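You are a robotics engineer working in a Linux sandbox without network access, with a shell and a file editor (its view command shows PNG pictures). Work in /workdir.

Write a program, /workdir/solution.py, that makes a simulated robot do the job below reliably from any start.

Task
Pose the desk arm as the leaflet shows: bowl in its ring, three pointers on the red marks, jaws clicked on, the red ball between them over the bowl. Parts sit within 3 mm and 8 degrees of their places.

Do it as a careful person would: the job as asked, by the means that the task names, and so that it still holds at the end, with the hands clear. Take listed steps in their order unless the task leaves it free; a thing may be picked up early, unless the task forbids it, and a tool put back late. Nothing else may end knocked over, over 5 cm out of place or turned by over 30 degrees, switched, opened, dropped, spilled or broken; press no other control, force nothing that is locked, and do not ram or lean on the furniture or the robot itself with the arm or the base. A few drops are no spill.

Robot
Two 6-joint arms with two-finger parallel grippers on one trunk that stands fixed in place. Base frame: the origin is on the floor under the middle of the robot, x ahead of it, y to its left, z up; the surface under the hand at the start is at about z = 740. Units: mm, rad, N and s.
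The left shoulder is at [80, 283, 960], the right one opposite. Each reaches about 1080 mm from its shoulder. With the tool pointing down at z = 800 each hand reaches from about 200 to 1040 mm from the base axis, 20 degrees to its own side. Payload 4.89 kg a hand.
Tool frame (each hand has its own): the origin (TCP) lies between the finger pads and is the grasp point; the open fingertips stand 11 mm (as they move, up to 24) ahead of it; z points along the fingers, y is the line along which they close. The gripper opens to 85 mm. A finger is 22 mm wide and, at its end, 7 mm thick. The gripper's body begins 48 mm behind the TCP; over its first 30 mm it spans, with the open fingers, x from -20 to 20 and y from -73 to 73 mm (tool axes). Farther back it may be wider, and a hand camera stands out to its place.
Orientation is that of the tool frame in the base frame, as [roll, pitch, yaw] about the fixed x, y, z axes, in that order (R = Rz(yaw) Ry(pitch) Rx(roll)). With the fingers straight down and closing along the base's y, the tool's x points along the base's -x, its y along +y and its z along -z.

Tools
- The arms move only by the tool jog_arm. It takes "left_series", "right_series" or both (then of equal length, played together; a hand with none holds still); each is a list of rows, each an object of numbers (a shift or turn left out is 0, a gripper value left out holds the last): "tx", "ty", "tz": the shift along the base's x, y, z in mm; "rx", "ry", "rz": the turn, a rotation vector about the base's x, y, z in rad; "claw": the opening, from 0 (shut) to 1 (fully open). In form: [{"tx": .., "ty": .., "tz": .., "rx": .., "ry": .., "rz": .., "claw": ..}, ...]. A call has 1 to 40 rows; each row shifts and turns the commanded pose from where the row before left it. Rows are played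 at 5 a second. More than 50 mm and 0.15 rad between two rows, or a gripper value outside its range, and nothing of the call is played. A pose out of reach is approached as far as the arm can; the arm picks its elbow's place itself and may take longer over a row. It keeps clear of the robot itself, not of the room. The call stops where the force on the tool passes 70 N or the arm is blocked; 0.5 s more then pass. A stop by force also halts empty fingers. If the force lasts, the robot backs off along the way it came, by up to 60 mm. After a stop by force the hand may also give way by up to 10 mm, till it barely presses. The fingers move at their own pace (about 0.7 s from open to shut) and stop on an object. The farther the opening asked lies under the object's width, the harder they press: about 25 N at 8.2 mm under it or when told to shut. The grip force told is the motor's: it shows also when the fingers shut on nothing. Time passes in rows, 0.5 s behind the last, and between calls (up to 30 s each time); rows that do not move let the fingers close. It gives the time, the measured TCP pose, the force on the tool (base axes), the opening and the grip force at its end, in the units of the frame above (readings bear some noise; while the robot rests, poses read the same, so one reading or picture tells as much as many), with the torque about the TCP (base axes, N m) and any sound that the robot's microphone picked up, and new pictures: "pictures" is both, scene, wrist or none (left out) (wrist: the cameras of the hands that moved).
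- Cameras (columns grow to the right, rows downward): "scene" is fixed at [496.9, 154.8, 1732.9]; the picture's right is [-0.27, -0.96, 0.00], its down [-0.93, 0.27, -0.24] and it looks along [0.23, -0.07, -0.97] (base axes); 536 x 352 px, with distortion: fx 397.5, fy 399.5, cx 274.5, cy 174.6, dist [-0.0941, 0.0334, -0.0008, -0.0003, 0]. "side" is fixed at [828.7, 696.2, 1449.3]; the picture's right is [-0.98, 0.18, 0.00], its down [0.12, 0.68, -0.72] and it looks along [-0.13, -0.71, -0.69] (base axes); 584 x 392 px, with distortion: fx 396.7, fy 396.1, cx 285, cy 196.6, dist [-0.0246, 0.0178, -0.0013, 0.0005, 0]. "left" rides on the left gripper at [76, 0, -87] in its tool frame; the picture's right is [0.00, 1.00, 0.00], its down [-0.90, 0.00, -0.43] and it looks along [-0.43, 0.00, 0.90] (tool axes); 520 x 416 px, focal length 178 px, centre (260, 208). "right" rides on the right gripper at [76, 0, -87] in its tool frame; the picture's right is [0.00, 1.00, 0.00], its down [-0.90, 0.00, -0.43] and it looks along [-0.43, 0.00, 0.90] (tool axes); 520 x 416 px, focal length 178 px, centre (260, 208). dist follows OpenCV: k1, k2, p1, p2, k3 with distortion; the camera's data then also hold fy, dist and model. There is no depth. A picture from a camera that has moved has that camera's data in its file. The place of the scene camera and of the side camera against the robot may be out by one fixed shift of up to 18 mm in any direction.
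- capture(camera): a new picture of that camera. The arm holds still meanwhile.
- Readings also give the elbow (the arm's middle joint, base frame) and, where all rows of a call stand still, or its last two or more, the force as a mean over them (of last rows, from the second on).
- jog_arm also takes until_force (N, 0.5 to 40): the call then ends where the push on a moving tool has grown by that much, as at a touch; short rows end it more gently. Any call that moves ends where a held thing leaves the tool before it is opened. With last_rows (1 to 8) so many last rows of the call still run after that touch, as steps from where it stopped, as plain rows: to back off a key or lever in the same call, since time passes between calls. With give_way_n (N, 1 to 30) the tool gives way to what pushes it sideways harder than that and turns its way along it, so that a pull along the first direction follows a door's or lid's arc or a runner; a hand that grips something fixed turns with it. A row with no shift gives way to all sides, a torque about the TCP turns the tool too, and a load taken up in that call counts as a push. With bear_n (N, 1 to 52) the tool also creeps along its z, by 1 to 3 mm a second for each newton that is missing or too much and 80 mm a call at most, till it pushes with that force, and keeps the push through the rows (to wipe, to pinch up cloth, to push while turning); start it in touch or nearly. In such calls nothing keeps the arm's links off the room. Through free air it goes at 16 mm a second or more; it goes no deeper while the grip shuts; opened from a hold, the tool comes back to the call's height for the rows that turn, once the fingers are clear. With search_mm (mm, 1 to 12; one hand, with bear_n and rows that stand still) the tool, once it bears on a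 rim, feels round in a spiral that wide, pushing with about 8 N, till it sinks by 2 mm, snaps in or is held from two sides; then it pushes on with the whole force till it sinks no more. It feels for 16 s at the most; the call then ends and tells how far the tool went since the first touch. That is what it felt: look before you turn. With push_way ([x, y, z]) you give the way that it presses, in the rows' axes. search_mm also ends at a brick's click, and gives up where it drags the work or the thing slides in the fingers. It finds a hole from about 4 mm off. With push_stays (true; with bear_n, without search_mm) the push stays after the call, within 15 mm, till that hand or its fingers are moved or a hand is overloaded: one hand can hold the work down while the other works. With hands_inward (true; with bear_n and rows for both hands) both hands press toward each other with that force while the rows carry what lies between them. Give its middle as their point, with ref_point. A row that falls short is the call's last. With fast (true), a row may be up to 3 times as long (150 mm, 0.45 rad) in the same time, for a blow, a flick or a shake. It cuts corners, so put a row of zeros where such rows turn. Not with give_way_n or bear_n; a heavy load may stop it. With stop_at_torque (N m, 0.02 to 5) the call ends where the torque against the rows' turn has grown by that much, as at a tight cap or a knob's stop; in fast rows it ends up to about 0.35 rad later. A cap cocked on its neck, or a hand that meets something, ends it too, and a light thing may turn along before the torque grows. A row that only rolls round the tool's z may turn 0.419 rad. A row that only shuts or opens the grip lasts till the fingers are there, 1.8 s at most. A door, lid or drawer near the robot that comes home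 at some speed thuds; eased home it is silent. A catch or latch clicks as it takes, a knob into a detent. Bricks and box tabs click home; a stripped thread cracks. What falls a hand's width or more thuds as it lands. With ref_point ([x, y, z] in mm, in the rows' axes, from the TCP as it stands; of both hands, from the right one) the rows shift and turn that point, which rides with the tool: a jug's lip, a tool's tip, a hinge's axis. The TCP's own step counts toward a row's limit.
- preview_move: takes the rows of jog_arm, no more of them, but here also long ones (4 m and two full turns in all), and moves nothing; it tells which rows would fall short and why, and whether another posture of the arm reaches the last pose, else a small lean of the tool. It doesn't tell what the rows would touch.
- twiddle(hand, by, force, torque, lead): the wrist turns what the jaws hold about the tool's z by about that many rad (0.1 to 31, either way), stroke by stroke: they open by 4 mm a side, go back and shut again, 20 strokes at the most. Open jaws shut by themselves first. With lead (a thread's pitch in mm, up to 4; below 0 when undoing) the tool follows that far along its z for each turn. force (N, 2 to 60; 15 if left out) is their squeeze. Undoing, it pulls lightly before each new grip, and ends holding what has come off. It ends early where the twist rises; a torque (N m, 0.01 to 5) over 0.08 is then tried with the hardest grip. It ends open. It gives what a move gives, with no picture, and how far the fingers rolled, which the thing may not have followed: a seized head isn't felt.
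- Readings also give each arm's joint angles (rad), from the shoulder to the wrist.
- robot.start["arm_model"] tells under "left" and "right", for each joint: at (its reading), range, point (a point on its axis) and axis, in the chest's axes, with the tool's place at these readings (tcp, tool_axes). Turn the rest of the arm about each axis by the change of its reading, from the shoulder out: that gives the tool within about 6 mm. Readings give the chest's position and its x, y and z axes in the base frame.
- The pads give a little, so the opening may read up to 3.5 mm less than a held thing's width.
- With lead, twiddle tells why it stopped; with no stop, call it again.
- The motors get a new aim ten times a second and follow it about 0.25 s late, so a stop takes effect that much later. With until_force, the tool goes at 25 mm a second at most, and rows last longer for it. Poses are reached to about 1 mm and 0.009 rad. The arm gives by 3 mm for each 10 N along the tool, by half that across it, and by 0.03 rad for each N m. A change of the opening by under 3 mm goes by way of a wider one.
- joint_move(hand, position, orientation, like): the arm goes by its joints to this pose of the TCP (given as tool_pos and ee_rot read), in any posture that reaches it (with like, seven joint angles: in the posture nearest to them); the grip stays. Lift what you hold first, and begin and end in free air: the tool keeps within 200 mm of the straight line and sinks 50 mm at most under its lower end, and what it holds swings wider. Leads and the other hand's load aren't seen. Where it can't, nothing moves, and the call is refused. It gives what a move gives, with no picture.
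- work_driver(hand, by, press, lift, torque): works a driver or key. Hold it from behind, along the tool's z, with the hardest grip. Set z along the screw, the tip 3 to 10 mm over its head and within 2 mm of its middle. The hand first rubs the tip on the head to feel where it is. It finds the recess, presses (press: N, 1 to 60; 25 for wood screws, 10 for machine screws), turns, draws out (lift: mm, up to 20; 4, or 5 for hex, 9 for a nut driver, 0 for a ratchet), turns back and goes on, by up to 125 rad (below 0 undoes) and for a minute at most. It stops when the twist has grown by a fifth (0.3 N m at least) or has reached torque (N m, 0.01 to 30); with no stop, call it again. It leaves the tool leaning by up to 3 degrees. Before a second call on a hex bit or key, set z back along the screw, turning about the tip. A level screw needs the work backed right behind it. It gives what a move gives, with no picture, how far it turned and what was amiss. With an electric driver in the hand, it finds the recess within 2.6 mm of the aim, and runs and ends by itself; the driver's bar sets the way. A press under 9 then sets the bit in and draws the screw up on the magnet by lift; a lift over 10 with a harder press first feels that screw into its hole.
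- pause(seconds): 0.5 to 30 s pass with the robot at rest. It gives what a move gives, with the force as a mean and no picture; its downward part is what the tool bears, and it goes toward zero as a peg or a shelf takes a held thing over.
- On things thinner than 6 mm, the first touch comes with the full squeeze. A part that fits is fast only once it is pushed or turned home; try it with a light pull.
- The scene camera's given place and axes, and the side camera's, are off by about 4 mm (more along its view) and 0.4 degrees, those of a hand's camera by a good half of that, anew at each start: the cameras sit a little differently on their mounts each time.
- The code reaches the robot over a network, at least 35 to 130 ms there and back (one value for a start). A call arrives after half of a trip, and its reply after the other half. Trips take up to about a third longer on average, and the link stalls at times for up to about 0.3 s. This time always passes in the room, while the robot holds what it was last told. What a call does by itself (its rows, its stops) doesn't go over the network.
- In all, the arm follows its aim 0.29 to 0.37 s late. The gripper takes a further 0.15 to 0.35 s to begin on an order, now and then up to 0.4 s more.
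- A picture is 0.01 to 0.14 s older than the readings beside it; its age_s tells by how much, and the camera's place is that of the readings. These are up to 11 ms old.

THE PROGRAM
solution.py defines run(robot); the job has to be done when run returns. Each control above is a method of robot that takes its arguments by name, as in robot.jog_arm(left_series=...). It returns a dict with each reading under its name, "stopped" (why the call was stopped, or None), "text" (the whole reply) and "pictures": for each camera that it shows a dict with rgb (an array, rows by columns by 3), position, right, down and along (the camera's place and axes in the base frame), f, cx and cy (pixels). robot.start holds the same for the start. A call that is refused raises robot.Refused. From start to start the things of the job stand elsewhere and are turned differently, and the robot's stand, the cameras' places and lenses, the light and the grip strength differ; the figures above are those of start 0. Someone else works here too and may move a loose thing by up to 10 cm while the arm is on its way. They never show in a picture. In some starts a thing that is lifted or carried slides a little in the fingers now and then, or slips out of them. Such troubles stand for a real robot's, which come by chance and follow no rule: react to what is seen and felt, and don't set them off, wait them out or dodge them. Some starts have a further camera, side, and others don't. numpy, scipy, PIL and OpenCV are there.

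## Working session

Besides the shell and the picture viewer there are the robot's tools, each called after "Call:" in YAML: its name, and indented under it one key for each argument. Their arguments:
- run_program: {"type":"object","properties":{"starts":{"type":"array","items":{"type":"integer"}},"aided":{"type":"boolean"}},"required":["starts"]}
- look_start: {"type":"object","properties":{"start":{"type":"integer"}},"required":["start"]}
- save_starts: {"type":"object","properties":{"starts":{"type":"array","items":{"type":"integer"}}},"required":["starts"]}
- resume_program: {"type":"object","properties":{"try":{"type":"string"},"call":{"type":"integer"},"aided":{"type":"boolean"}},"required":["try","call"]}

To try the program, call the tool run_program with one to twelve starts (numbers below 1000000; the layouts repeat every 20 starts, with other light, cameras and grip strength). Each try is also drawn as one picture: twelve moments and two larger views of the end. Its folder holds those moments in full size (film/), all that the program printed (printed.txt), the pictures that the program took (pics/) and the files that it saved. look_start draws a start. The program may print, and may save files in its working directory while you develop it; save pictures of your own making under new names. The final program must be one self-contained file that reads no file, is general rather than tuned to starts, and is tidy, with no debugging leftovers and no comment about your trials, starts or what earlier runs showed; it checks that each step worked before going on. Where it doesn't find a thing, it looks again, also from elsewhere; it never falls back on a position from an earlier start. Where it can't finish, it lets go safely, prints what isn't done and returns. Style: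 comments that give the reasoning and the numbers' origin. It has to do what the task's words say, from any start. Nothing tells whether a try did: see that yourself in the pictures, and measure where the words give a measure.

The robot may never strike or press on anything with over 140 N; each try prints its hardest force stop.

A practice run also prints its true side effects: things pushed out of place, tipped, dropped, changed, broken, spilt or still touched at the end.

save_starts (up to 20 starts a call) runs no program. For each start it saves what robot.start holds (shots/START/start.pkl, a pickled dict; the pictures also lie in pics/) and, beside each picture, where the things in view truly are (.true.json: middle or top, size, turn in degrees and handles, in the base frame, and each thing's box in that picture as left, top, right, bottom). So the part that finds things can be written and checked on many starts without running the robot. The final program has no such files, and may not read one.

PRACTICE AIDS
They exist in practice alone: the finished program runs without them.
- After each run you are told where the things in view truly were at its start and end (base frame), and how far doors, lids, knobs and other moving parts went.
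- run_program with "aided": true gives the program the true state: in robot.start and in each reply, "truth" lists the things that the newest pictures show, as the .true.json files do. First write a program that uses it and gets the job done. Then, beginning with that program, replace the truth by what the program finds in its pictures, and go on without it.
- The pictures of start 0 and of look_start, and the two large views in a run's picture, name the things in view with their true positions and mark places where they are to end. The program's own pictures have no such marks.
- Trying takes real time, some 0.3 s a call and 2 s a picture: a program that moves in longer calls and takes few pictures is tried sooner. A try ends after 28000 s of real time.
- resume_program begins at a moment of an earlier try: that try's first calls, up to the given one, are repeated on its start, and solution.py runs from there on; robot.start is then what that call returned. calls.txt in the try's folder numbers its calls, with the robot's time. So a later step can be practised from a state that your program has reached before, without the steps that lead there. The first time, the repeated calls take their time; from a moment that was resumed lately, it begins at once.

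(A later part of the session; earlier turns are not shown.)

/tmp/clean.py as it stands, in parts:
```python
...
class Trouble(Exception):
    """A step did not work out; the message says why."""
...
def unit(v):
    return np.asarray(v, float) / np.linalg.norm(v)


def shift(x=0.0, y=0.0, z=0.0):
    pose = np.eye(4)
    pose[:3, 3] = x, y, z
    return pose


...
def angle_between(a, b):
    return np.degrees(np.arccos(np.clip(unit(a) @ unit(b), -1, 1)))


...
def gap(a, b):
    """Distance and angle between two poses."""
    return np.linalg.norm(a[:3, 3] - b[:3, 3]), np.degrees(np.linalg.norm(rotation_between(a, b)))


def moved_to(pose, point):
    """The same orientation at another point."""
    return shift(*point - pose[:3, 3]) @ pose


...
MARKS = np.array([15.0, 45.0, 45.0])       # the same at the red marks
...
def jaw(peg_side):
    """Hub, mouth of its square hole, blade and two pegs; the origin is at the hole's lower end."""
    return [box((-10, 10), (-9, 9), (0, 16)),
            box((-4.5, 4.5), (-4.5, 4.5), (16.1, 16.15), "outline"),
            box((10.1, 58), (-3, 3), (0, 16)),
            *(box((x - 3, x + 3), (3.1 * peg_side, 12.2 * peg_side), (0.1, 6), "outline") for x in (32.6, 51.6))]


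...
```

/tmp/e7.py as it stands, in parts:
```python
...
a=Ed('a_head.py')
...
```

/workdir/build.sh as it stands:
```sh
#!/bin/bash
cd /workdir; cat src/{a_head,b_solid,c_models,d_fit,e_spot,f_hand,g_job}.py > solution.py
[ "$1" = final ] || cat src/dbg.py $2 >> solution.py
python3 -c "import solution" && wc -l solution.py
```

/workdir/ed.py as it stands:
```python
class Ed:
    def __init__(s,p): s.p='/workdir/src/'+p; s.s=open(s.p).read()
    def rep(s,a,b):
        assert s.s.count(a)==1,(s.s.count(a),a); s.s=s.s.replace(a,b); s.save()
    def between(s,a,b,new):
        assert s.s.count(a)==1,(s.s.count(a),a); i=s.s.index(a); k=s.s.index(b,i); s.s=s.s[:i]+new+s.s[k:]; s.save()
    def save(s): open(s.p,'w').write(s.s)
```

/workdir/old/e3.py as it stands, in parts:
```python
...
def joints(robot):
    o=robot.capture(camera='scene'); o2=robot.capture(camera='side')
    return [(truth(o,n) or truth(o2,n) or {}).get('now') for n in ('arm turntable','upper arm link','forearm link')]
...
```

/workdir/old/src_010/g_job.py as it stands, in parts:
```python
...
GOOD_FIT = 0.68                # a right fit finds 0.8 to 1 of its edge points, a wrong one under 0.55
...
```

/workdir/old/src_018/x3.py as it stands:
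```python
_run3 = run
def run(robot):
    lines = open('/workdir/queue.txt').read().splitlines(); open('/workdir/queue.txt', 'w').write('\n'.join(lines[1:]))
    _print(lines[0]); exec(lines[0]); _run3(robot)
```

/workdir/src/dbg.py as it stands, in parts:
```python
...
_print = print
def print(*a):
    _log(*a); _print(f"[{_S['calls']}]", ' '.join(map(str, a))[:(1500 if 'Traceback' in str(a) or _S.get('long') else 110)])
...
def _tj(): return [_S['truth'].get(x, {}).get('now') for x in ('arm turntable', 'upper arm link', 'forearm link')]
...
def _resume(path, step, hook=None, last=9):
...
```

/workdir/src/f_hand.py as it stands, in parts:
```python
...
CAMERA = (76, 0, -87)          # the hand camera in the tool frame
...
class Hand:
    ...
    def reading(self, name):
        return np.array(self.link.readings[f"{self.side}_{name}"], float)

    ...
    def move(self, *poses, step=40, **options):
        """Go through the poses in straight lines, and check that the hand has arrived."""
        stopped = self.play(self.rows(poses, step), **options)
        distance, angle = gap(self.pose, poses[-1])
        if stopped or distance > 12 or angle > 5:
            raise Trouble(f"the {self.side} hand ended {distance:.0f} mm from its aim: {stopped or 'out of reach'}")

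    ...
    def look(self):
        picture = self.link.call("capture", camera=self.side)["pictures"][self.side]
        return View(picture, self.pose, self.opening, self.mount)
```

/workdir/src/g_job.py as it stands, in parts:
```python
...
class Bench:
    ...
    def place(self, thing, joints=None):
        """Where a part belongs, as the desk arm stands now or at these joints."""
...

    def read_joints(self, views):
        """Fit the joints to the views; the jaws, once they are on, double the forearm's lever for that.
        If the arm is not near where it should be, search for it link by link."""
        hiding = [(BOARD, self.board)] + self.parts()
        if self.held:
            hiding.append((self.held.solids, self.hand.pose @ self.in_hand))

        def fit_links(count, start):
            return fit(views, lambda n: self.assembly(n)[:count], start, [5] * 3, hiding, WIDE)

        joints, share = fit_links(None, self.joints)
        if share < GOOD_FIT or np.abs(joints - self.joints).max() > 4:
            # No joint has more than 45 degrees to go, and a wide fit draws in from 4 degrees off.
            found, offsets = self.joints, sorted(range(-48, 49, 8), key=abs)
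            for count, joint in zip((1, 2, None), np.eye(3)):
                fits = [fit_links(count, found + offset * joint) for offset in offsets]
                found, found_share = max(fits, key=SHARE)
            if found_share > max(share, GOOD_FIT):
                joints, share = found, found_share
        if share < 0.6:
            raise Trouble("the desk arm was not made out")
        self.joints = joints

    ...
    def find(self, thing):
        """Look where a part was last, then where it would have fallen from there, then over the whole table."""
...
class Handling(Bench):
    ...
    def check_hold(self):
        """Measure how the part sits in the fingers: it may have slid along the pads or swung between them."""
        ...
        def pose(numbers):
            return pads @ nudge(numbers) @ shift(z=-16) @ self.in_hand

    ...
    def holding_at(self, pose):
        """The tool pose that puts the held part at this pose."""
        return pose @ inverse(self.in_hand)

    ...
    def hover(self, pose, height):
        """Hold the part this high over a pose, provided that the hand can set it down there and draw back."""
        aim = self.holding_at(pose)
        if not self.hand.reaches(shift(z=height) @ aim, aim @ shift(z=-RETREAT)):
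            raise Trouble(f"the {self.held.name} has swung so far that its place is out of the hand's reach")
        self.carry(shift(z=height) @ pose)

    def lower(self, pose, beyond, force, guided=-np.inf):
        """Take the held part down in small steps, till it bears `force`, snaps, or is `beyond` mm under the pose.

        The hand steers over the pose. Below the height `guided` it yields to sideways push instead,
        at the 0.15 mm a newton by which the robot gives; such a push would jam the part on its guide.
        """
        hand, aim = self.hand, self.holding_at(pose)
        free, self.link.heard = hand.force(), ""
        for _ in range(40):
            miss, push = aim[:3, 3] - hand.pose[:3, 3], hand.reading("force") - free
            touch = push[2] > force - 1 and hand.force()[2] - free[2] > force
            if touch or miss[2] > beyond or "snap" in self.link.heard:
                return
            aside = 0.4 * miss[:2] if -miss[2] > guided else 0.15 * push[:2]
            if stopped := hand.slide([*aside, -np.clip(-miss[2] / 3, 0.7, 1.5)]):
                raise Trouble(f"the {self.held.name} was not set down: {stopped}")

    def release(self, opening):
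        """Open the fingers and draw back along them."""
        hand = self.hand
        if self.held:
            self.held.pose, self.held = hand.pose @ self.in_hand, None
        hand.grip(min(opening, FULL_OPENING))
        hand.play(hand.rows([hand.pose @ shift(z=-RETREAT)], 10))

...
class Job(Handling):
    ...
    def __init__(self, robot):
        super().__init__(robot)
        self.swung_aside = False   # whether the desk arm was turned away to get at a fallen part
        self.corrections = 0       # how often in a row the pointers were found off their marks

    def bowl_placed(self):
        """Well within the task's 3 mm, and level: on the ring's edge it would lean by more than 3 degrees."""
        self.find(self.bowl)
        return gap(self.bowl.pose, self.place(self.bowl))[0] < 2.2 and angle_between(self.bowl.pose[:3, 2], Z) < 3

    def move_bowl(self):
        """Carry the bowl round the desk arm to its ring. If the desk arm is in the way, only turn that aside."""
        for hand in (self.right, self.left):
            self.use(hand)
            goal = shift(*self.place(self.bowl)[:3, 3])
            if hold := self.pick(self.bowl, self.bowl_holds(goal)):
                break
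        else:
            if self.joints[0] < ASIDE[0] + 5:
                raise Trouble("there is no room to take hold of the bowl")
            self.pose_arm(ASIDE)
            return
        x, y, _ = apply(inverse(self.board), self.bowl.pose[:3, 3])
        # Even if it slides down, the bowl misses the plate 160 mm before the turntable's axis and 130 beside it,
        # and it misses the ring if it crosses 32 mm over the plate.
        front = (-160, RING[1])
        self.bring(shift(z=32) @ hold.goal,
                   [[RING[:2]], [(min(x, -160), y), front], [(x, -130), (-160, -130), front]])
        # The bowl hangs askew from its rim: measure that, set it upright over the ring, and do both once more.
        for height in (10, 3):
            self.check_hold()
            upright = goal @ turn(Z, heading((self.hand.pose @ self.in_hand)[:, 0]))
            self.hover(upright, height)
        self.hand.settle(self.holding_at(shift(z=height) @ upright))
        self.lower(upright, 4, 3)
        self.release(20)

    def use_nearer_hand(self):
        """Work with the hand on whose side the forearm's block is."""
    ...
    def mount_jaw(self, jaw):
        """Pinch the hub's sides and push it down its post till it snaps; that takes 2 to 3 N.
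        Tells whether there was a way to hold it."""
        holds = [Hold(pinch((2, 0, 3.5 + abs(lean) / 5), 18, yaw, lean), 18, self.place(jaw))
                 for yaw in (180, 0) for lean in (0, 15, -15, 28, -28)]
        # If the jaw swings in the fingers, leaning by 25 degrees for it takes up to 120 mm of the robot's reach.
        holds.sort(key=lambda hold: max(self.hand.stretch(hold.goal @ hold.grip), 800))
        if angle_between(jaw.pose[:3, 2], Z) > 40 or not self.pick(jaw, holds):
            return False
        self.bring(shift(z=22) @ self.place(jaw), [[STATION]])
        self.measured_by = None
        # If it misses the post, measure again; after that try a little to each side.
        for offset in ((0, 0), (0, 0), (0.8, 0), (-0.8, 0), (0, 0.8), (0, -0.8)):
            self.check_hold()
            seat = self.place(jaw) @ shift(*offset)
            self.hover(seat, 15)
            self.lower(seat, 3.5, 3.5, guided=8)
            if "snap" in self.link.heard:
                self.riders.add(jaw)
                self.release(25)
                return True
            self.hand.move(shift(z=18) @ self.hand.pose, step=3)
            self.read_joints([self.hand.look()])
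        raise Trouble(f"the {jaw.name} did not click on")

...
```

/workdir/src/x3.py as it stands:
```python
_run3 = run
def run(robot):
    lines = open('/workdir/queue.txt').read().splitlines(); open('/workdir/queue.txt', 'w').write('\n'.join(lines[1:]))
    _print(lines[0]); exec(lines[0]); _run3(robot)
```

```bash
cd /workdir && python3 - <<'E'
from ed import Ed
e=Ed('g_job.py')
e.rep('''    def read_joints(self, views):
        """Fit the joints to the views; the jaws, once they are on, double the forearm's lever for that.
        If the arm is not near where it should be, search for it link by link."""
''','''    def read_joints(self, views):
        """Fit the joints to the views; the jaws, once they are on, double the forearm's lever for that.
        If the arm is not near where it should be, search for it link by link. That takes two views:
        a single one shows so few of its edges that a wrong pose can fit them."""
''')
e.rep('''        if share < GOOD_FIT or np.abs(joints - self.joints).max() > 4:
''','''        if len(views) > 1 and (share < GOOD_FIT or np.abs(joints - self.joints).max() > 4):
''')
e.rep('''        The hand steers over the pose. Below the height `guided` it yields to sideways push instead,
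        at the 0.15 mm a newton by which the robot gives; such a push would jam the part on its guide.
''','''        The hand yields to sideways push, at the 0.15 mm a newton by which the robot gives; such a push
        would jam the part on its guide. Above the height `guided` it also steers over the pose.
''')
e.rep('''            aside = 0.4 * miss[:2] if -miss[2] > guided else 0.15 * push[:2]
''','''            aside = 0.15 * push[:2] + 0.4 * miss[:2] * (-miss[2] > guided)
''')
e.between('''        # If it misses the post, measure again; after that try a little to each side.
''','''        raise Trouble(f"the {jaw.name} did not click on")''','''        # The hole's lead-in takes up a good millimetre. Pressed, the post yields outward, so aim a little out.
        # One picture tells the jaw's place lengthwise only to 2 mm, so after a miss try farther out and in.
        for misses, outward in enumerate((0.8, 1.8, -0.4, 3, -1.6)):
            self.check_hold()
            # Each miss presses the forearm down by a few millimetres and leans the post, whose top is 11 mm up.
            seat = shift(z=-11) @ self.place(jaw) @ shift(outward, 0, 11)
            self.hover(seat, 15)
            self.lower(seat, 3.5 + 2 * misses, 3.5, guided=8)
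            if "snap" in self.link.heard:
                self.riders.add(jaw)
                self.release(25)
                return True
            self.hand.move(shift(z=18) @ self.hand.pose, step=3)
            # From here the fingers may hide too much of the desk arm; then its last measure has to do.
            with contextlib.suppress(Trouble):
                self.read_joints([self.hand.look()])
''')
e.rep('''        self.corrections = 0       # how often in a row the pointers were found off their marks
''','''        self.corrections = 0       # how often in a row the pointers were found off their marks
        self.bowl_moves = 0        # how often the bowl has been set into its ring
''')
e.rep('''        """Well within the task's 3 mm, and level: on the ring's edge it would lean by more than 3 degrees."""
        self.find(self.bowl)
        return gap(self.bowl.pose, self.place(self.bowl))[0] < 2.2 and angle_between(self.bowl.pose[:3, 2], Z) < 3
''','''        """Well within the task's 3 mm, and level: on the ring's edge it would lean by more than 3 degrees.
        While the desk arm is still low the bowl is easily taken again, so the first two tries must do better."""
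        self.find(self.bowl)
        limit = 1.5 if self.bowl_moves < 3 and self.joints[1] < MARKS[1] / 2 else 2.2
        return gap(self.bowl.pose, self.place(self.bowl))[0] < limit and angle_between(self.bowl.pose[:3, 2], Z) < 3
''')
e.rep('''        self.lower(upright, 4, 3)
        self.release(20)
''','''        self.lower(upright, 4, 3)
        self.bowl_moves += 1
        self.release(20)
''')
E
cat > src/x5.py <<'E'
def _err(e):
    def hook(job):
        check, true = job.check_hold, [job.in_hand.copy()]
        def wrong():
            job.in_hand = true[0]; check(); true[0] = job.in_hand.copy()
            job.in_hand = shift(*e * unit(np.array(CAMERA) - job.in_hand[:3, 3])) @ job.in_hand
        job.check_hold, job.pick, job.bring = wrong, lambda *a: True, lambda *a: None
        low = job.lower
        def lower(p, *a, **k):
            low(p, *a, **k); F = p[:3, :3].T
            _print('snap' in job.link.heard, (F @ (job.hand.pose - job.holding_at(p))[:3, 3]).round(1), (F @ job.hand.reading('force')).round(1), job.joints.round(1), _tj())
        job.lower = lower
        try: job.mount_jaw(job.held)
        finally:
            for k in ('check_hold', 'pick', 'bring', 'lower'): job.__dict__.pop(k)
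        job.park = lambda: None
    return hook
E
cat src/x3.py >> src/x5.py; ./build.sh dev src/x5.py; cat > queue.txt <<'E'
_resume('071_start2017/s327.pkl', 0, _err(0), 0)
_resume('071_start2017/s327.pkl', 0, _err(2), 0)
_resume('071_start2017/s327.pkl', 0, _err(-4), 0)
_resume('071_start2015/s176.pkl', 0, _err(3), 0)
_resume('071_start2015/s176.pkl', 0, _err(-3), 0)
E
```

```text
1549 solution.py
```

Call:
resume_program:
  try: "071_start2017"
  call: 327
  aided: true

```text
start 2017: the program ran to its end; ended at 569 s after 18 calls; force stops 0; side effects: none; picture: runs/074_start2017/film.png
truly, at the start (base frame, mm): target bowl middle [833.0, -326.0, 778.0], turned -110.0 degrees; red trial ball middle [915.0, 205.0, 758.0], turned 90.0 degrees; orange jaw middle [773.0, 174.0, 748.0], turned 100.0 degrees; white jaw middle [831.0, 186.0, 748.0], turned 109.0 degrees; green bus lead middle [803.0, 500.0, 743.0]; green bus plug middle [904.0, 474.0, 747.0], turned -90.0 degrees; green trial ball middle [915.0, 255.0, 758.0], turned 90.0 degrees; green bus plug middle [904.0, 526.0, 747.0], turned -90.0 degrees; white bus lead middle [803.0, 630.0, 743.0]; arm turntable middle [814.0, -155.0, 794.0], turned to -30.0 degrees (shut -60.0, open 75.0); yellow trial ball middle [915.0, 155.0, 758.0], turned 90.0 degrees; white bus plug middle [904.0, 604.0, 747.0], turned -90.0 degrees; upper arm link middle [851.0, -91.0, 810.0], turned to -0.0 degrees (shut -5.0, open 100.0)
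truly, at the end (base frame, mm): target bowl middle [764.0, 38.0, 786.0], turned -112.0 degrees; red trial ball middle [915.0, 205.0, 758.0], turned 90.0 degrees; orange jaw middle [752.0, 16.0, 878.0], turned 134.0 degrees; white jaw middle [786.0, 24.0, 878.0], turned 134.0 degrees; forearm link middle [782.0, -33.0, 877.0], turned to 45.5 degrees (shut -20.0, open 90.0); upper arm link middle [801.0, -104.0, 861.0], turned to 44.2 degrees (shut -5.0, open 100.0); arm turntable middle [814.0, -155.0, 794.0], turned to 14.9 degrees (shut -60.0, open 75.0); yellow trial ball middle [915.0, 155.0, 758.0], turned 90.0 degrees; green trial ball middle [915.0, 255.0, 758.0], turned 90.0 degrees; leaflet middle [1069.0, 144.0, 873.0], turned -86.0 degrees
truly, parts that move: arm turntable turns from -60 (shut) to 75 (open) degrees: -30 at the start, -30 to 14.9 on the way, 14.9 at the end; upper arm link turns from -5 (shut) to 100 (open) degrees: -0 at the start, -0 to 44.6 on the way, 44.2 at the end; forearm link turns from -20 (shut) to 90 (open) degrees: 45.1 at the start, 45.1 to 45.5 on the way, 45.5 at the end
_resume('071_start2017/s327.pkl', 0, _err(0), 0)
True [-0.5 -0.1  0.6] [-1.3  0.1  0.9] [14.6 44.3 45.4] [14.9, 44.2, 45.4]
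[18] real 21 cpu 1 pics 1
```

Call:
resume_program:
  try: "071_start2017"
  call: 327
  aided: true

```text
start 2017: the program ran to its end; ended at 571 s after 20 calls; force stops 0; side effects: none; picture: runs/075_start2017/film.png
truly, at the start (base frame, mm): target bowl middle [833.0, -326.0, 778.0], turned -110.0 degrees; red trial ball middle [915.0, 205.0, 758.0], turned 90.0 degrees; orange jaw middle [773.0, 174.0, 748.0], turned 100.0 degrees; white jaw middle [831.0, 186.0, 748.0], turned 109.0 degrees; green bus lead middle [803.0, 500.0, 743.0]; green bus plug middle [904.0, 474.0, 747.0], turned -90.0 degrees; green trial ball middle [915.0, 255.0, 758.0], turned 90.0 degrees; green bus plug middle [904.0, 526.0, 747.0], turned -90.0 degrees; white bus lead middle [803.0, 630.0, 743.0]; arm turntable middle [814.0, -155.0, 794.0], turned to -30.0 degrees (shut -60.0, open 75.0); yellow trial ball middle [915.0, 155.0, 758.0], turned 90.0 degrees; white bus plug middle [904.0, 604.0, 747.0], turned -90.0 degrees; upper arm link middle [851.0, -91.0, 810.0], turned to -0.0 degrees (shut -5.0, open 100.0)
truly, at the end (base frame, mm): target bowl middle [764.0, 38.0, 786.0], turned -112.0 degrees; red trial ball middle [915.0, 205.0, 758.0], turned 90.0 degrees; orange jaw middle [752.0, 16.0, 877.0], turned 134.0 degrees; white jaw middle [786.0, 24.0, 877.0], turned 134.0 degrees; forearm link middle [783.0, -33.0, 876.0], turned to 45.9 degrees (shut -20.0, open 90.0); upper arm link middle [801.0, -104.0, 861.0], turned to 44.0 degrees (shut -5.0, open 100.0); arm turntable middle [814.0, -155.0, 794.0], turned to 14.7 degrees (shut -60.0, open 75.0); yellow trial ball middle [915.0, 155.0, 758.0], turned 90.0 degrees; green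 trial ball middle [915.0, 255.0, 758.0], turned 90.0 degrees; leaflet middle [1069.0, 144.0, 873.0], turned -86.0 degrees
truly, parts that move: arm turntable turns from -60 (shut) to 75 (open) degrees: -30 at the start, -30 to 14.9 on the way, 14.7 at the end; upper arm link turns from -5 (shut) to 100 (open) degrees: -0 at the start, -0 to 44.6 on the way, 44 at the end; forearm link turns from -20 (shut) to 90 (open) degrees: 45.1 at the start, 45.1 to 45.9 on the way, 45.9 at the end
_resume('071_start2017/s327.pkl', 0, _err(2), 0)
True [ 1.7 -0.3  0.2] [0.6 1.  1.9] [14.6 44.3 45.4] [14.8, 44.0, 45.9]
[20] real 25 cpu 1 pics 1
```

Call:
resume_program:
  try: "071_start2017"
  call: 327
  aided: true

```text
start 2017: the program ran to its end; ended at 748 s after 140 calls; force stops 0; side effects: none; picture: runs/076_start2017/film.png
truly, at the start (base frame, mm): target bowl middle [833.0, -326.0, 778.0], turned -110.0 degrees; red trial ball middle [915.0, 205.0, 758.0], turned 90.0 degrees; orange jaw middle [773.0, 174.0, 748.0], turned 100.0 degrees; white jaw middle [831.0, 186.0, 748.0], turned 109.0 degrees; green bus lead middle [803.0, 500.0, 743.0]; green bus plug middle [904.0, 474.0, 747.0], turned -90.0 degrees; green trial ball middle [915.0, 255.0, 758.0], turned 90.0 degrees; green bus plug middle [904.0, 526.0, 747.0], turned -90.0 degrees; white bus lead middle [803.0, 630.0, 743.0]; arm turntable middle [814.0, -155.0, 794.0], turned to -30.0 degrees (shut -60.0, open 75.0); yellow trial ball middle [915.0, 155.0, 758.0], turned 90.0 degrees; white bus plug middle [904.0, 604.0, 747.0], turned -90.0 degrees; upper arm link middle [851.0, -91.0, 810.0], turned to -0.0 degrees (shut -5.0, open 100.0)
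truly, at the end (base frame, mm): target bowl middle [764.0, 38.0, 786.0], turned -112.0 degrees; red trial ball middle [915.0, 205.0, 758.0], turned 90.0 degrees; orange jaw middle [752.0, 20.0, 856.0], turned 134.0 degrees; white jaw middle [830.0, 188.0, 748.0], turned 108.0 degrees
truly, parts that move: arm turntable turns from -60 (shut) to 75 (open) degrees: -30 at the start, -30 to 15.1 on the way, 14.5 at the end; upper arm link turns from -5 (shut) to 100 (open) degrees: -0 at the start, -0 to 44.6 on the way, 39.1 at the end; forearm link turns from -20 (shut) to 90 (open) degrees: 45.1 at the start, 45.1 to 48.9 on the way, 48.9 at the end
_resume('071_start2017/s327.pkl', 0, _err(-4), 0)
False [-1.8 -0.2 -4.8] [-0.2  0.6  0.6] [14.6 44.3 45.4] [14.9, 42.8, 46.2]
False [-1.2 -0.8 -6.3] [0.5 0.1 0.4] [14.7 43.5 47.3] [14.8, 40.1, 47.8]
False [ 1.3 -1.8 -8.1] [0.1 0.8 0.6] [14.7 43.5 47.3] [14.4, 39.7, 48.4]
False [ -2.1  -1.5 -10.1] [-0.   0.3  0.4] [14.7 43.5 47.3] [14.4, 39.4, 48.6]
False [-0.5 -0.   6. ] [-0.5 -0.6  3.3] [14.7 43.5 47.3] [14.5, 39.2, 48.9]
[135] Trouble (hook): the white jaw did not click on
[140] real 165 cpu 5 pics 10
```

Call:
resume_program:
  try: "071_start2015"
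  call: 176
  aided: true

```text
start 2015: the program ran to its end; ended at 351 s after 19 calls; force stops 0; side effects: none; picture: runs/077_start2015/film.png
truly, at the start (base frame, mm): target bowl middle [743.0, -293.0, 778.0], turned -30.0 degrees; red trial ball middle [865.0, 305.0, 758.0], turned 90.0 degrees; orange jaw middle [671.0, 283.0, 748.0], turned 120.0 degrees; white jaw middle [768.0, 295.0, 748.0], turned 135.0 degrees; arm turntable middle [764.0, -55.0, 794.0], turned to -30.0 degrees (shut -60.0, open 75.0); upper arm link middle [801.0, 9.0, 810.0], turned to -0.0 degrees (shut -5.0, open 100.0); forearm link middle [842.0, 79.0, 809.0], turned to 0.0 degrees (shut -20.0, open 90.0)
truly, at the end (base frame, mm): target bowl middle [713.0, 138.0, 786.0], turned -30.0 degrees; red trial ball middle [865.0, 305.0, 758.0], turned 90.0 degrees; orange jaw middle [699.0, 115.0, 879.0], turned 135.0 degrees; white jaw middle [768.0, 295.0, 748.0], turned 135.0 degrees; forearm link middle [731.0, 67.0, 877.0], turned to 44.4 degrees (shut -20.0, open 90.0); upper arm link middle [750.0, -4.0, 861.0], turned to 43.9 degrees (shut -5.0, open 100.0); arm turntable middle [764.0, -55.0, 794.0], turned to 15.8 degrees (shut -60.0, open 75.0); yellow trial ball middle [865.0, 255.0, 758.0], turned 90.0 degrees; green trial ball middle [865.0, 355.0, 758.0], turned 90.0 degrees; leaflet middle [1067.0, 275.0, 873.0], turned -92.0 degrees
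truly, parts that move: arm turntable turns from -60 (shut) to 75 (open) degrees: -30 at the start, -30 to 15.8 on the way, 15.8 at the end; upper arm link turns from -5 (shut) to 100 (open) degrees: -0 at the start, -0 to 44.3 on the way, 43.9 at the end; forearm link turns from -20 (shut) to 90 (open) degrees: 0 at the start, 0 to 44.4 on the way, 44.4 at the end
_resume('071_start2015/s176.pkl', 0, _err(3), 0)
True [ 1.7  1.3 -0. ] [ 2.2 -0.8  0.4] [15.3 44.8 44.3] [15.8, 43.9, 44.4]
[19] real 28 cpu 1 pics 1
```

Call:
resume_program:
  try: "071_start2015"
  call: 176
  aided: true

```text
start 2015: the program ran to its end; ended at 432 s after 78 calls; force stops 0; side effects: none; picture: runs/078_start2015/film.png
truly, at the start (base frame, mm): target bowl middle [743.0, -293.0, 778.0], turned -30.0 degrees; red trial ball middle [865.0, 305.0, 758.0], turned 90.0 degrees; orange jaw middle [671.0, 283.0, 748.0], turned 120.0 degrees; white jaw middle [768.0, 295.0, 748.0], turned 135.0 degrees; arm turntable middle [764.0, -55.0, 794.0], turned to -30.0 degrees (shut -60.0, open 75.0); upper arm link middle [801.0, 9.0, 810.0], turned to -0.0 degrees (shut -5.0, open 100.0); forearm link middle [842.0, 79.0, 809.0], turned to 0.0 degrees (shut -20.0, open 90.0)
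truly, at the end (base frame, mm): target bowl middle [713.0, 138.0, 786.0], turned -30.0 degrees; red trial ball middle [865.0, 305.0, 758.0], turned 90.0 degrees; orange jaw middle [698.0, 118.0, 869.0], turned 136.0 degrees; white jaw middle [768.0, 295.0, 748.0], turned 135.0 degrees; forearm link middle [730.0, 70.0, 871.0], turned to 45.9 degrees (shut -20.0, open 90.0); upper arm link middle [749.0, -2.0, 859.0], turned to 41.4 degrees (shut -5.0, open 100.0); arm turntable middle [764.0, -55.0, 794.0], turned to 15.6 degrees (shut -60.0, open 75.0); yellow trial ball middle [865.0, 255.0, 758.0], turned 90.0 degrees; green trial ball middle [865.0, 355.0, 758.0], turned 90.0 degrees; leaflet middle [1067.0, 275.0, 873.0], turned -92.0 degrees
truly, parts that move: arm turntable turns from -60 (shut) to 75 (open) degrees: -30 at the start, -30 to 16 on the way, 15.6 at the end; upper arm link turns from -5 (shut) to 100 (open) degrees: -0 at the start, -0 to 44.3 on the way, 41.4 at the end; forearm link turns from -20 (shut) to 90 (open) degrees: 0 at the start, 0 to 45.9 on the way, 45.9 at the end
_resume('071_start2015/s176.pkl', 0, _err(-3), 0)
False [-1.9  1.3 -4. ] [-0.2 -0.6  0.8] [15.3 44.8 44.3] [15.7, 43.8, 44.2]
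False [-1.   0.4 -6.6] [-0.7 -0.3 -0.4] [15.7 44.4 45.5] [16.0, 42.1, 45.4]
True [-1.4 -1.3 -5.2] [0.4 3.1 1.7] [16.  42.3 45.8] [15.6, 41.4, 45.9]
[78] real 101 cpu 3 pics 5
```

```bash
cd /workdir && python3 - <<'E'
import glob,re
import numpy as np
num=lambda s:[float(x) for x in re.findall(r'-?\d+\.?\d*(?:e-?\d+)?',s)]
ok=[];
for f in sorted(glob.glob('runs/0[67]*/log.txt')):
    steps=[];snap=False
    for l in open(f).read().splitlines():
        b=l.split('] ',1)[1] if '] ' in l else ''
        if b.startswith('check_hold'): steps=[]; snap=False
        if re.match(r' +\[',b) and len(num(b))==6: steps.append(num(b))
        if 'snap' in b: snap=True
        if b.startswith('lower') and steps:
            s=np.array(steps); steps=[]
            z=s[s[:,2]>5]
            if not len(z): continue
            if snap: ok.append((z[:,5].max(),np.sort(z[:,5])[-2],s[-1,2],s[:,5].max()))
            elif '/07' in f: print(f[5:18],' '.join(f'{a[2]:.0f}:{a[3]:.0f},{a[5]:.1f}' for a in s[:16]))
ok=np.array(ok); print(len(ok)); print('max Fz above 5 mm, pct 50 75 90 95 99',np.percentile(ok[:,0],[50,75,90,95,99]).round(1),'2nd',np.percentile(ok[:,1],[50,75,90,95,99]).round(1)); print('snap height',np.percentile(ok[:,2],[1,5,50,95,99]).round(1))
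E
```

```text
071_start2017 14:-0,0.3 12:-0,-1.1 11:3,1.8 10:2,3.5 9:4,3.2 8:6,4.6 8:6,4.7 6:6,4.6
071_start2017 13:0,-0.3 12:0,0.0 10:2,1.9 9:3,3.6 8:4,5.1
076_start2017 13:1,-0.5 12:-0,-1.3 11:-1,2.5 10:0,4.0 8:-1,2.4 6:-3,2.0 4:-2,2.4 3:0,-0.6 2:-2,0.9 1:-1,0.2 1:1,-0.5 -0:0,0.0 -2:1,-0.8 -1:-2,-0.0 -2:-1,-0.7 -3:-1,1.7
076_start2017 13:-0,0.1 12:-1,-0.3 11:0,0.3 10:0,1.4 9:-1,3.8 8:0,2.5 6:1,3.3 5:2,4.1 3:-3,2.3 2:-1,2.6 1:-2,1.4 0:-2,1.6 -0:-1,2.1 -1:-1,2.9 -3:-1,0.5 -4:-0,0.4
076_start2017 13:-1,-0.4 11:1,-0.5 11:-0,0.3 9:0,0.6 8:1,0.1 6:0,0.4 5:-0,-0.3 4:-0,0.5 2:1,-0.5 2:1,-0.1 1:-0,0.8 -0:-0,-0.6 -0:0,0.4 -1:0,1.0 -1:1,0.6 -2:2,2.6
076_start2017 13:0,0.4 12:-0,0.1 11:-1,0.6 9:-0,-0.4 7:0,0.0 6:0,0.3 5:1,0.2 3:0,0.3 2:0,-0.1 2:-0,0.5 0:-0,-0.9 -1:1,0.1 -2:1,0.2 -2:0,-0.2 -3:-1,0.4 -3:-0,0.2
076_start2017 13:1,0.3 12:-1,-1.3 11:1,-0.2 9:0,-0.5 8:0,0.0 7:0,0.9 7:1,3.6
078_start2015 14:0,-0.0 12:-0,-0.1 11:-0,0.6 9:-0,-0.7 8:-0,-0.6 7:-0,1.0 5:-2,2.7 4:-3,0.7 2:0,-0.7 1:0,-0.5 1:0,-0.8 -0:1,-0.2 -1:-0,0.4 -1:0,-0.0 -2:-0,0.1 -2:1,0.5
078_start2015 14:0,-0.8 12:-1,-0.5 11:-0,0.2 9:0,1.6 9:-0,2.9 8:-0,3.2 7:-1,4.7 4:-3,2.0 3:-2,2.7 2:-2,2.2 -0:-2,-0.6 -0:-3,0.3 -1:-1,-0.1 -2:-0,0.3 -2:-0,0.4 -3:-0,0.4
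114
max Fz above 5 mm, pct 50 75 90 95 99 [0.7 1.3 2.2 2.6 3. ] 2nd [0.4 0.6 1.1 1.6 2.3]
snap height [-2.9 -2.4 -1.2  0.1  0.6]
```

```bash
cd /workdir && python3 - <<'E'
from ed import Ed
e=Ed('g_job.py')
e.rep('''        for misses, outward in enumerate((0.8, 1.8, -0.4, 3, -1.6)):
            self.check_hold()
            # Each miss presses the forearm down by a few millimetres and leans the post, whose top is 11 mm up.
''','''        for outward in (0.8, 1.8, -0.4, 3, -1.6):
            self.check_hold()
            # The post may lean, and the hole has to meet its top, 11 mm up.
''')
e.rep('''            self.lower(seat, 3.5 + 2 * misses, 3.5, guided=8)
''','''            # A rough entry presses the forearm down by up to 6 mm, so the snap may come well under the seat.
            self.lower(seat, 9, 3.5, guided=8)
''')
e.rep('''            self.hand.move(shift(z=18) @ self.hand.pose, step=3)
''','''            self.hand.move(moved_to(self.hand.pose, self.holding_at(seat)[:3, 3] + 20 * Z), step=3)
''')
E
./build.sh dev src/x5.py; cat > queue.txt <<'E'
_resume('071_start2017/s327.pkl', 0, _err(-4), 0)
_resume('071_start2017/s327.pkl', 0, _err(4), 0)
_resume('071_start2015/s176.pkl', 0, _err(-3), 0)
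_resume('071_start2015/s176.pkl', 0, _err(6), 0)
E
```

```text
1550 solution.py
```

Call:
resume_program:
  try: "071_start2017"
  call: 327
  aided: true

```text
start 2017: the program ran to its end; ended at 595 s after 36 calls; force stops 0; side effects: none; picture: runs/079_start2017/film.png
truly, at the start (base frame, mm): target bowl middle [833.0, -326.0, 778.0], turned -110.0 degrees; red trial ball middle [915.0, 205.0, 758.0], turned 90.0 degrees; orange jaw middle [773.0, 174.0, 748.0], turned 100.0 degrees; white jaw middle [831.0, 186.0, 748.0], turned 109.0 degrees; green bus lead middle [803.0, 500.0, 743.0]; green bus plug middle [904.0, 474.0, 747.0], turned -90.0 degrees; green trial ball middle [915.0, 255.0, 758.0], turned 90.0 degrees; green bus plug middle [904.0, 526.0, 747.0], turned -90.0 degrees; white bus lead middle [803.0, 630.0, 743.0]; arm turntable middle [814.0, -155.0, 794.0], turned to -30.0 degrees (shut -60.0, open 75.0); yellow trial ball middle [915.0, 155.0, 758.0], turned 90.0 degrees; white bus plug middle [904.0, 604.0, 747.0], turned -90.0 degrees; upper arm link middle [851.0, -91.0, 810.0], turned to -0.0 degrees (shut -5.0, open 100.0)
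truly, at the end (base frame, mm): target bowl middle [764.0, 38.0, 786.0], turned -112.0 degrees; red trial ball middle [915.0, 205.0, 758.0], turned 90.0 degrees; orange jaw middle [751.0, 18.0, 870.0], turned 134.0 degrees; white jaw middle [785.0, 26.0, 870.0], turned 134.0 degrees; forearm link middle [782.0, -31.0, 872.0], turned to 46.6 degrees (shut -20.0, open 90.0); upper arm link middle [800.0, -103.0, 859.0], turned to 42.2 degrees (shut -5.0, open 100.0); arm turntable middle [814.0, -155.0, 794.0], turned to 15.0 degrees (shut -60.0, open 75.0); yellow trial ball middle [915.0, 155.0, 758.0], turned 90.0 degrees; green trial ball middle [915.0, 255.0, 758.0], turned 90.0 degrees; leaflet middle [1069.0, 144.0, 873.0], turned -86.0 degrees
truly, parts that move: arm turntable turns from -60 (shut) to 75 (open) degrees: -30 at the start, -30 to 15.1 on the way, 15 at the end; upper arm link turns from -5 (shut) to 100 (open) degrees: -0 at the start, -0 to 44.6 on the way, 42.2 at the end; forearm link turns from -20 (shut) to 90 (open) degrees: 45.1 at the start, 45.1 to 46.7 on the way, 46.6 at the end
_resume('071_start2017/s327.pkl', 0, _err(-4), 0)
True [-1.6  0.2 -9. ] [ 0.3 -0.5  0.2] [14.6 44.3 45.4] [14.9, 42.2, 46.6]
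[36] real 53 cpu 1 pics 1
```

Call:
resume_program:
  try: "071_start2017"
  call: 327
  aided: true

```text
start 2017: the program ran to its end; ended at 645 s after 61 calls; force stops 0; side effects: none; picture: runs/080_start2017/film.png
truly, at the start (base frame, mm): target bowl middle [833.0, -326.0, 778.0], turned -110.0 degrees; red trial ball middle [915.0, 205.0, 758.0], turned 90.0 degrees; orange jaw middle [773.0, 174.0, 748.0], turned 100.0 degrees; white jaw middle [831.0, 186.0, 748.0], turned 109.0 degrees; green bus lead middle [803.0, 500.0, 743.0]; green bus plug middle [904.0, 474.0, 747.0], turned -90.0 degrees; green trial ball middle [915.0, 255.0, 758.0], turned 90.0 degrees; green bus plug middle [904.0, 526.0, 747.0], turned -90.0 degrees; white bus lead middle [803.0, 630.0, 743.0]; arm turntable middle [814.0, -155.0, 794.0], turned to -30.0 degrees (shut -60.0, open 75.0); yellow trial ball middle [915.0, 155.0, 758.0], turned 90.0 degrees; white bus plug middle [904.0, 604.0, 747.0], turned -90.0 degrees; upper arm link middle [851.0, -91.0, 810.0], turned to -0.0 degrees (shut -5.0, open 100.0)
truly, at the end (base frame, mm): target bowl middle [764.0, 38.0, 786.0], turned -112.0 degrees; red trial ball middle [915.0, 205.0, 758.0], turned 90.0 degrees; orange jaw middle [765.0, 19.0, 872.0], turned 130.0 degrees; white jaw middle [829.0, 186.0, 748.0], turned 109.0 degrees
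truly, parts that move: arm turntable turns from -60 (shut) to 75 (open) degrees: -30 at the start, -30 to 14.9 on the way, 10.7 at the end; upper arm link turns from -5 (shut) to 100 (open) degrees: -0 at the start, -0 to 44.9 on the way, 44.5 at the end; forearm link turns from -20 (shut) to 90 (open) degrees: 45.1 at the start, 45.1 to 49.3 on the way, 49.3 at the end
_resume('071_start2017/s327.pkl', 0, _err(4), 0)
False [ 1.4 -0.9  7.2] [ 4.2 -0.4  4.4] [14.6 44.3 45.4] [14.6, 42.5, 46.7]
False [-0.9 -0.6 12.7] [4.2 0.1 5.1] [14.4 44.4 48.1] [13.6, 43.5, 47.7]
False [ 0.  -0.2 12.7] [ 8.8 -0.4  4.9] [13.4 44.  48.5] [12.3, 43.5, 48.7]
False [-2.2 -0.4 13.2] [3.3 0.6 3.8] [12.2 45.4 50. ] [11.1, 44.5, 49.2]
[56] Trouble (hook): the left hand ended 4 mm from its aim: stopped in row 2 (left hand): the force on the tool cha
[61] real 102 cpu 4 pics 9
```

Call:
resume_program:
  try: "071_start2015"
  call: 176
  aided: true

```text
start 2015: the program ran to its end; ended at 360 s after 26 calls; force stops 0; side effects: none; picture: runs/081_start2015/film.png
truly, at the start (base frame, mm): target bowl middle [743.0, -293.0, 778.0], turned -30.0 degrees; red trial ball middle [865.0, 305.0, 758.0], turned 90.0 degrees; orange jaw middle [671.0, 283.0, 748.0], turned 120.0 degrees; white jaw middle [768.0, 295.0, 748.0], turned 135.0 degrees; arm turntable middle [764.0, -55.0, 794.0], turned to -30.0 degrees (shut -60.0, open 75.0); upper arm link middle [801.0, 9.0, 810.0], turned to -0.0 degrees (shut -5.0, open 100.0); forearm link middle [842.0, 79.0, 809.0], turned to 0.0 degrees (shut -20.0, open 90.0)
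truly, at the end (base frame, mm): target bowl middle [713.0, 138.0, 786.0], turned -30.0 degrees; red trial ball middle [865.0, 305.0, 758.0], turned 90.0 degrees; orange jaw middle [699.0, 115.0, 880.0], turned 135.0 degrees; white jaw middle [768.0, 295.0, 748.0], turned 135.0 degrees; forearm link middle [730.0, 67.0, 878.0], turned to 44.2 degrees (shut -20.0, open 90.0); upper arm link middle [750.0, -4.0, 861.0], turned to 43.9 degrees (shut -5.0, open 100.0); arm turntable middle [764.0, -55.0, 794.0], turned to 15.8 degrees (shut -60.0, open 75.0); yellow trial ball middle [865.0, 255.0, 758.0], turned 90.0 degrees; green trial ball middle [865.0, 355.0, 758.0], turned 90.0 degrees; leaflet middle [1067.0, 275.0, 873.0], turned -92.0 degrees
truly, parts that move: arm turntable turns from -60 (shut) to 75 (open) degrees: -30 at the start, -30 to 15.8 on the way, 15.8 at the end; upper arm link turns from -5 (shut) to 100 (open) degrees: -0 at the start, -0 to 44.3 on the way, 43.9 at the end; forearm link turns from -20 (shut) to 90 (open) degrees: 0 at the start, 0 to 44.2 on the way, 44.2 at the end
_resume('071_start2015/s176.pkl', 0, _err(-3), 0)
True [-1.8  1.2 -4.5] [-0.1 -0.6  1.1] [15.3 44.8 44.3] [15.8, 44.0, 44.2]
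[26] real 38 cpu 1 pics 1
```

Call:
resume_program:
  try: "071_start2015"
  call: 176
  aided: true

```text
start 2015: the program ran to its end; ended at 425 s after 69 calls; force stops 0; side effects: none; picture: runs/082_start2015/film.png
truly, at the start (base frame, mm): target bowl middle [743.0, -293.0, 778.0], turned -30.0 degrees; red trial ball middle [865.0, 305.0, 758.0], turned 90.0 degrees; orange jaw middle [671.0, 283.0, 748.0], turned 120.0 degrees; white jaw middle [768.0, 295.0, 748.0], turned 135.0 degrees; arm turntable middle [764.0, -55.0, 794.0], turned to -30.0 degrees (shut -60.0, open 75.0); upper arm link middle [801.0, 9.0, 810.0], turned to -0.0 degrees (shut -5.0, open 100.0); forearm link middle [842.0, 79.0, 809.0], turned to 0.0 degrees (shut -20.0, open 90.0)
truly, at the end (base frame, mm): target bowl middle [713.0, 138.0, 786.0], turned -30.0 degrees; red trial ball middle [865.0, 305.0, 758.0], turned 90.0 degrees; orange jaw middle [698.0, 117.0, 860.0], turned 136.0 degrees; white jaw middle [768.0, 295.0, 748.0], turned 135.0 degrees; forearm link middle [729.0, 70.0, 866.0], turned to 49.1 degrees (shut -20.0, open 90.0); upper arm link middle [749.0, -2.0, 858.0], turned to 40.7 degrees (shut -5.0, open 100.0); arm turntable middle [764.0, -55.0, 794.0], turned to 15.9 degrees (shut -60.0, open 75.0); yellow trial ball middle [865.0, 255.0, 758.0], turned 90.0 degrees; green trial ball middle [865.0, 355.0, 758.0], turned 90.0 degrees; leaflet middle [1067.0, 275.0, 873.0], turned -92.0 degrees
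truly, parts that move: arm turntable turns from -60 (shut) to 75 (open) degrees: -30 at the start, -30 to 15.9 on the way, 15.9 at the end; upper arm link turns from -5 (shut) to 100 (open) degrees: -0 at the start, -0 to 44.3 on the way, 40.7 at the end; forearm link turns from -20 (shut) to 90 (open) degrees: 0 at the start, 0 to 49.3 on the way, 49.1 at the end
_resume('071_start2015/s176.pkl', 0, _err(6), 0)
False [1.8 0.5 7.9] [ 4.9 -0.1  4.9] [15.3 44.8 44.3] [15.6, 42.4, 45.6]
False [ 1.8 -0.   5.2] [ 5.  -0.5  4.9] [15.8 43.8 46.2] [15.6, 40.5, 47.9]
False [-1.6 -0.7 14.9] [ 3.8 -0.   4.2] [15.8 41.7 47.4] [15.6, 41.7, 48.3]
True [0.6 0.3 1.3] [ 0.1 -0.4  1.7] [15.8 42.3 49.4] [15.9, 40.8, 49.1]
[69] real 104 cpu 3 pics 7
```

```bash
cd /workdir && python3 - <<'E'
from ed import Ed
e=Ed('g_job.py')
e.rep('(0.8, 1.8, -0.4, 3, -1.6)','(0.8, 2.3, 3.8, -0.7)')
e.rep('self.hover(seat, 15)','self.hover(seat, 17)')
e.rep('''        # The hole's lead-in takes up a good millimetre. Pressed, the post yields outward, so aim a little out.
        # One picture tells the jaw's place lengthwise only to 2 mm, so after a miss try farther out and in.
''','''        # One picture tells the jaw's place lengthwise only to 2 mm or so, and the hole's lead-in takes up 1.5.
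        # Pressed, the post yields outward, which mends an aim too far out; so after a miss go outward first.
''')
E
./build.sh dev src/x5.py; cat > queue.txt <<'E'
_resume('071_start2017/s327.pkl', 0, _err(4), 0)
_resume('071_start2015/s176.pkl', 0, _err(6), 0)
E
```

```text
1550 solution.py
```

Call:
resume_program:
  try: "071_start2017"
  call: 327
  aided: true

```text
start 2017: the program ran to its end; ended at 700 s after 98 calls; force stops 0; side effects: none; picture: runs/083_start2017/film.png
truly, at the start (base frame, mm): target bowl middle [833.0, -326.0, 778.0], turned -110.0 degrees; red trial ball middle [915.0, 205.0, 758.0], turned 90.0 degrees; orange jaw middle [773.0, 174.0, 748.0], turned 100.0 degrees; white jaw middle [831.0, 186.0, 748.0], turned 109.0 degrees; green bus lead middle [803.0, 500.0, 743.0]; green bus plug middle [904.0, 474.0, 747.0], turned -90.0 degrees; green trial ball middle [915.0, 255.0, 758.0], turned 90.0 degrees; green bus plug middle [904.0, 526.0, 747.0], turned -90.0 degrees; white bus lead middle [803.0, 630.0, 743.0]; arm turntable middle [814.0, -155.0, 794.0], turned to -30.0 degrees (shut -60.0, open 75.0); yellow trial ball middle [915.0, 155.0, 758.0], turned 90.0 degrees; white bus plug middle [904.0, 604.0, 747.0], turned -90.0 degrees; upper arm link middle [851.0, -91.0, 810.0], turned to -0.0 degrees (shut -5.0, open 100.0)
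truly, at the end (base frame, mm): target bowl middle [764.0, 38.0, 786.0], turned -112.0 degrees; red trial ball middle [915.0, 205.0, 758.0], turned 90.0 degrees; orange jaw middle [752.0, 21.0, 847.0], turned 134.0 degrees; white jaw middle [830.0, 187.0, 748.0], turned 108.0 degrees
truly, parts that move: arm turntable turns from -60 (shut) to 75 (open) degrees: -30 at the start, -30 to 14.9 on the way, 14.4 at the end; upper arm link turns from -5 (shut) to 100 (open) degrees: -0 at the start, -0 to 44.6 on the way, 38 at the end; forearm link turns from -20 (shut) to 90 (open) degrees: 45.1 at the start, 45.1 to 51.3 on the way, 51.3 at the end
_resume('071_start2017/s327.pkl', 0, _err(4), 0)
False [-0.3 -0.3 13.1] [ 0.1 -0.1  3.3] [14.6 44.3 45.4] [14.9, 44.0, 45.6]
False [ 6.3 -1.2 -9.1] [ 0.9 -0.3  1.1] [14.7 44.4 46.5] [14.4, 38.8, 50.6]
False [ 0.2 -0.6  4.1] [ 0.2 -0.6  2.9] [14.7 44.4 46.5] [14.4, 38.9, 50.8]
False [ 1.5 -0.2  2.3] [1.2 0.4 4. ] [14.7 44.4 46.5] [14.4, 38.1, 51.3]
[93] Trouble (hook): the white jaw did not click on
[98] real 135 cpu 4 pics 8
```

Call:
resume_program:
  try: "071_start2015"
  call: 176
  aided: true

```text
start 2015: the program ran to its end; ended at 398 s after 51 calls; force stops 0; side effects: none; picture: runs/084_start2015/film.png
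truly, at the start (base frame, mm): target bowl middle [743.0, -293.0, 778.0], turned -30.0 degrees; red trial ball middle [865.0, 305.0, 758.0], turned 90.0 degrees; orange jaw middle [671.0, 283.0, 748.0], turned 120.0 degrees; white jaw middle [768.0, 295.0, 748.0], turned 135.0 degrees; arm turntable middle [764.0, -55.0, 794.0], turned to -30.0 degrees (shut -60.0, open 75.0); upper arm link middle [801.0, 9.0, 810.0], turned to -0.0 degrees (shut -5.0, open 100.0); forearm link middle [842.0, 79.0, 809.0], turned to 0.0 degrees (shut -20.0, open 90.0)
truly, at the end (base frame, mm): target bowl middle [713.0, 138.0, 786.0], turned -30.0 degrees; red trial ball middle [865.0, 305.0, 758.0], turned 90.0 degrees; orange jaw middle [697.0, 117.0, 868.0], turned 136.0 degrees; white jaw middle [768.0, 295.0, 748.0], turned 135.0 degrees; forearm link middle [729.0, 69.0, 871.0], turned to 46.9 degrees (shut -20.0, open 90.0); upper arm link middle [749.0, -3.0, 859.0], turned to 41.9 degrees (shut -5.0, open 100.0); arm turntable middle [764.0, -55.0, 794.0], turned to 16.1 degrees (shut -60.0, open 75.0); yellow trial ball middle [865.0, 255.0, 758.0], turned 90.0 degrees; green trial ball middle [865.0, 355.0, 758.0], turned 90.0 degrees; leaflet middle [1067.0, 275.0, 873.0], turned -92.0 degrees
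truly, parts that move: arm turntable turns from -60 (shut) to 75 (open) degrees: -30 at the start, -30 to 16.1 on the way, 16.1 at the end; upper arm link turns from -5 (shut) to 100 (open) degrees: -0 at the start, -0 to 44.3 on the way, 41.9 at the end; forearm link turns from -20 (shut) to 90 (open) degrees: 0 at the start, 0 to 46.9 on the way, 46.9 at the end
_resume('071_start2015/s176.pkl', 0, _err(6), 0)
False [1.1 1.1 9.4] [ 5.3 -0.3  5.3] [15.3 44.8 44.3] [15.7, 42.8, 45.4]
False [-0.1 -0.1 10.5] [3.6 1.  3.8] [15.8 44.5 47.4] [15.9, 41.9, 46.8]
True [-0.9  0.3  4.7] [-1.5  0.  -0.6] [16.  42.3 47.2] [16.1, 41.9, 46.8]
[51] real 74 cpu 2 pics 5
```

```bash
cd /workdir && ./build.sh && cp -r src old/src_019
```

```text
1529 solution.py
```

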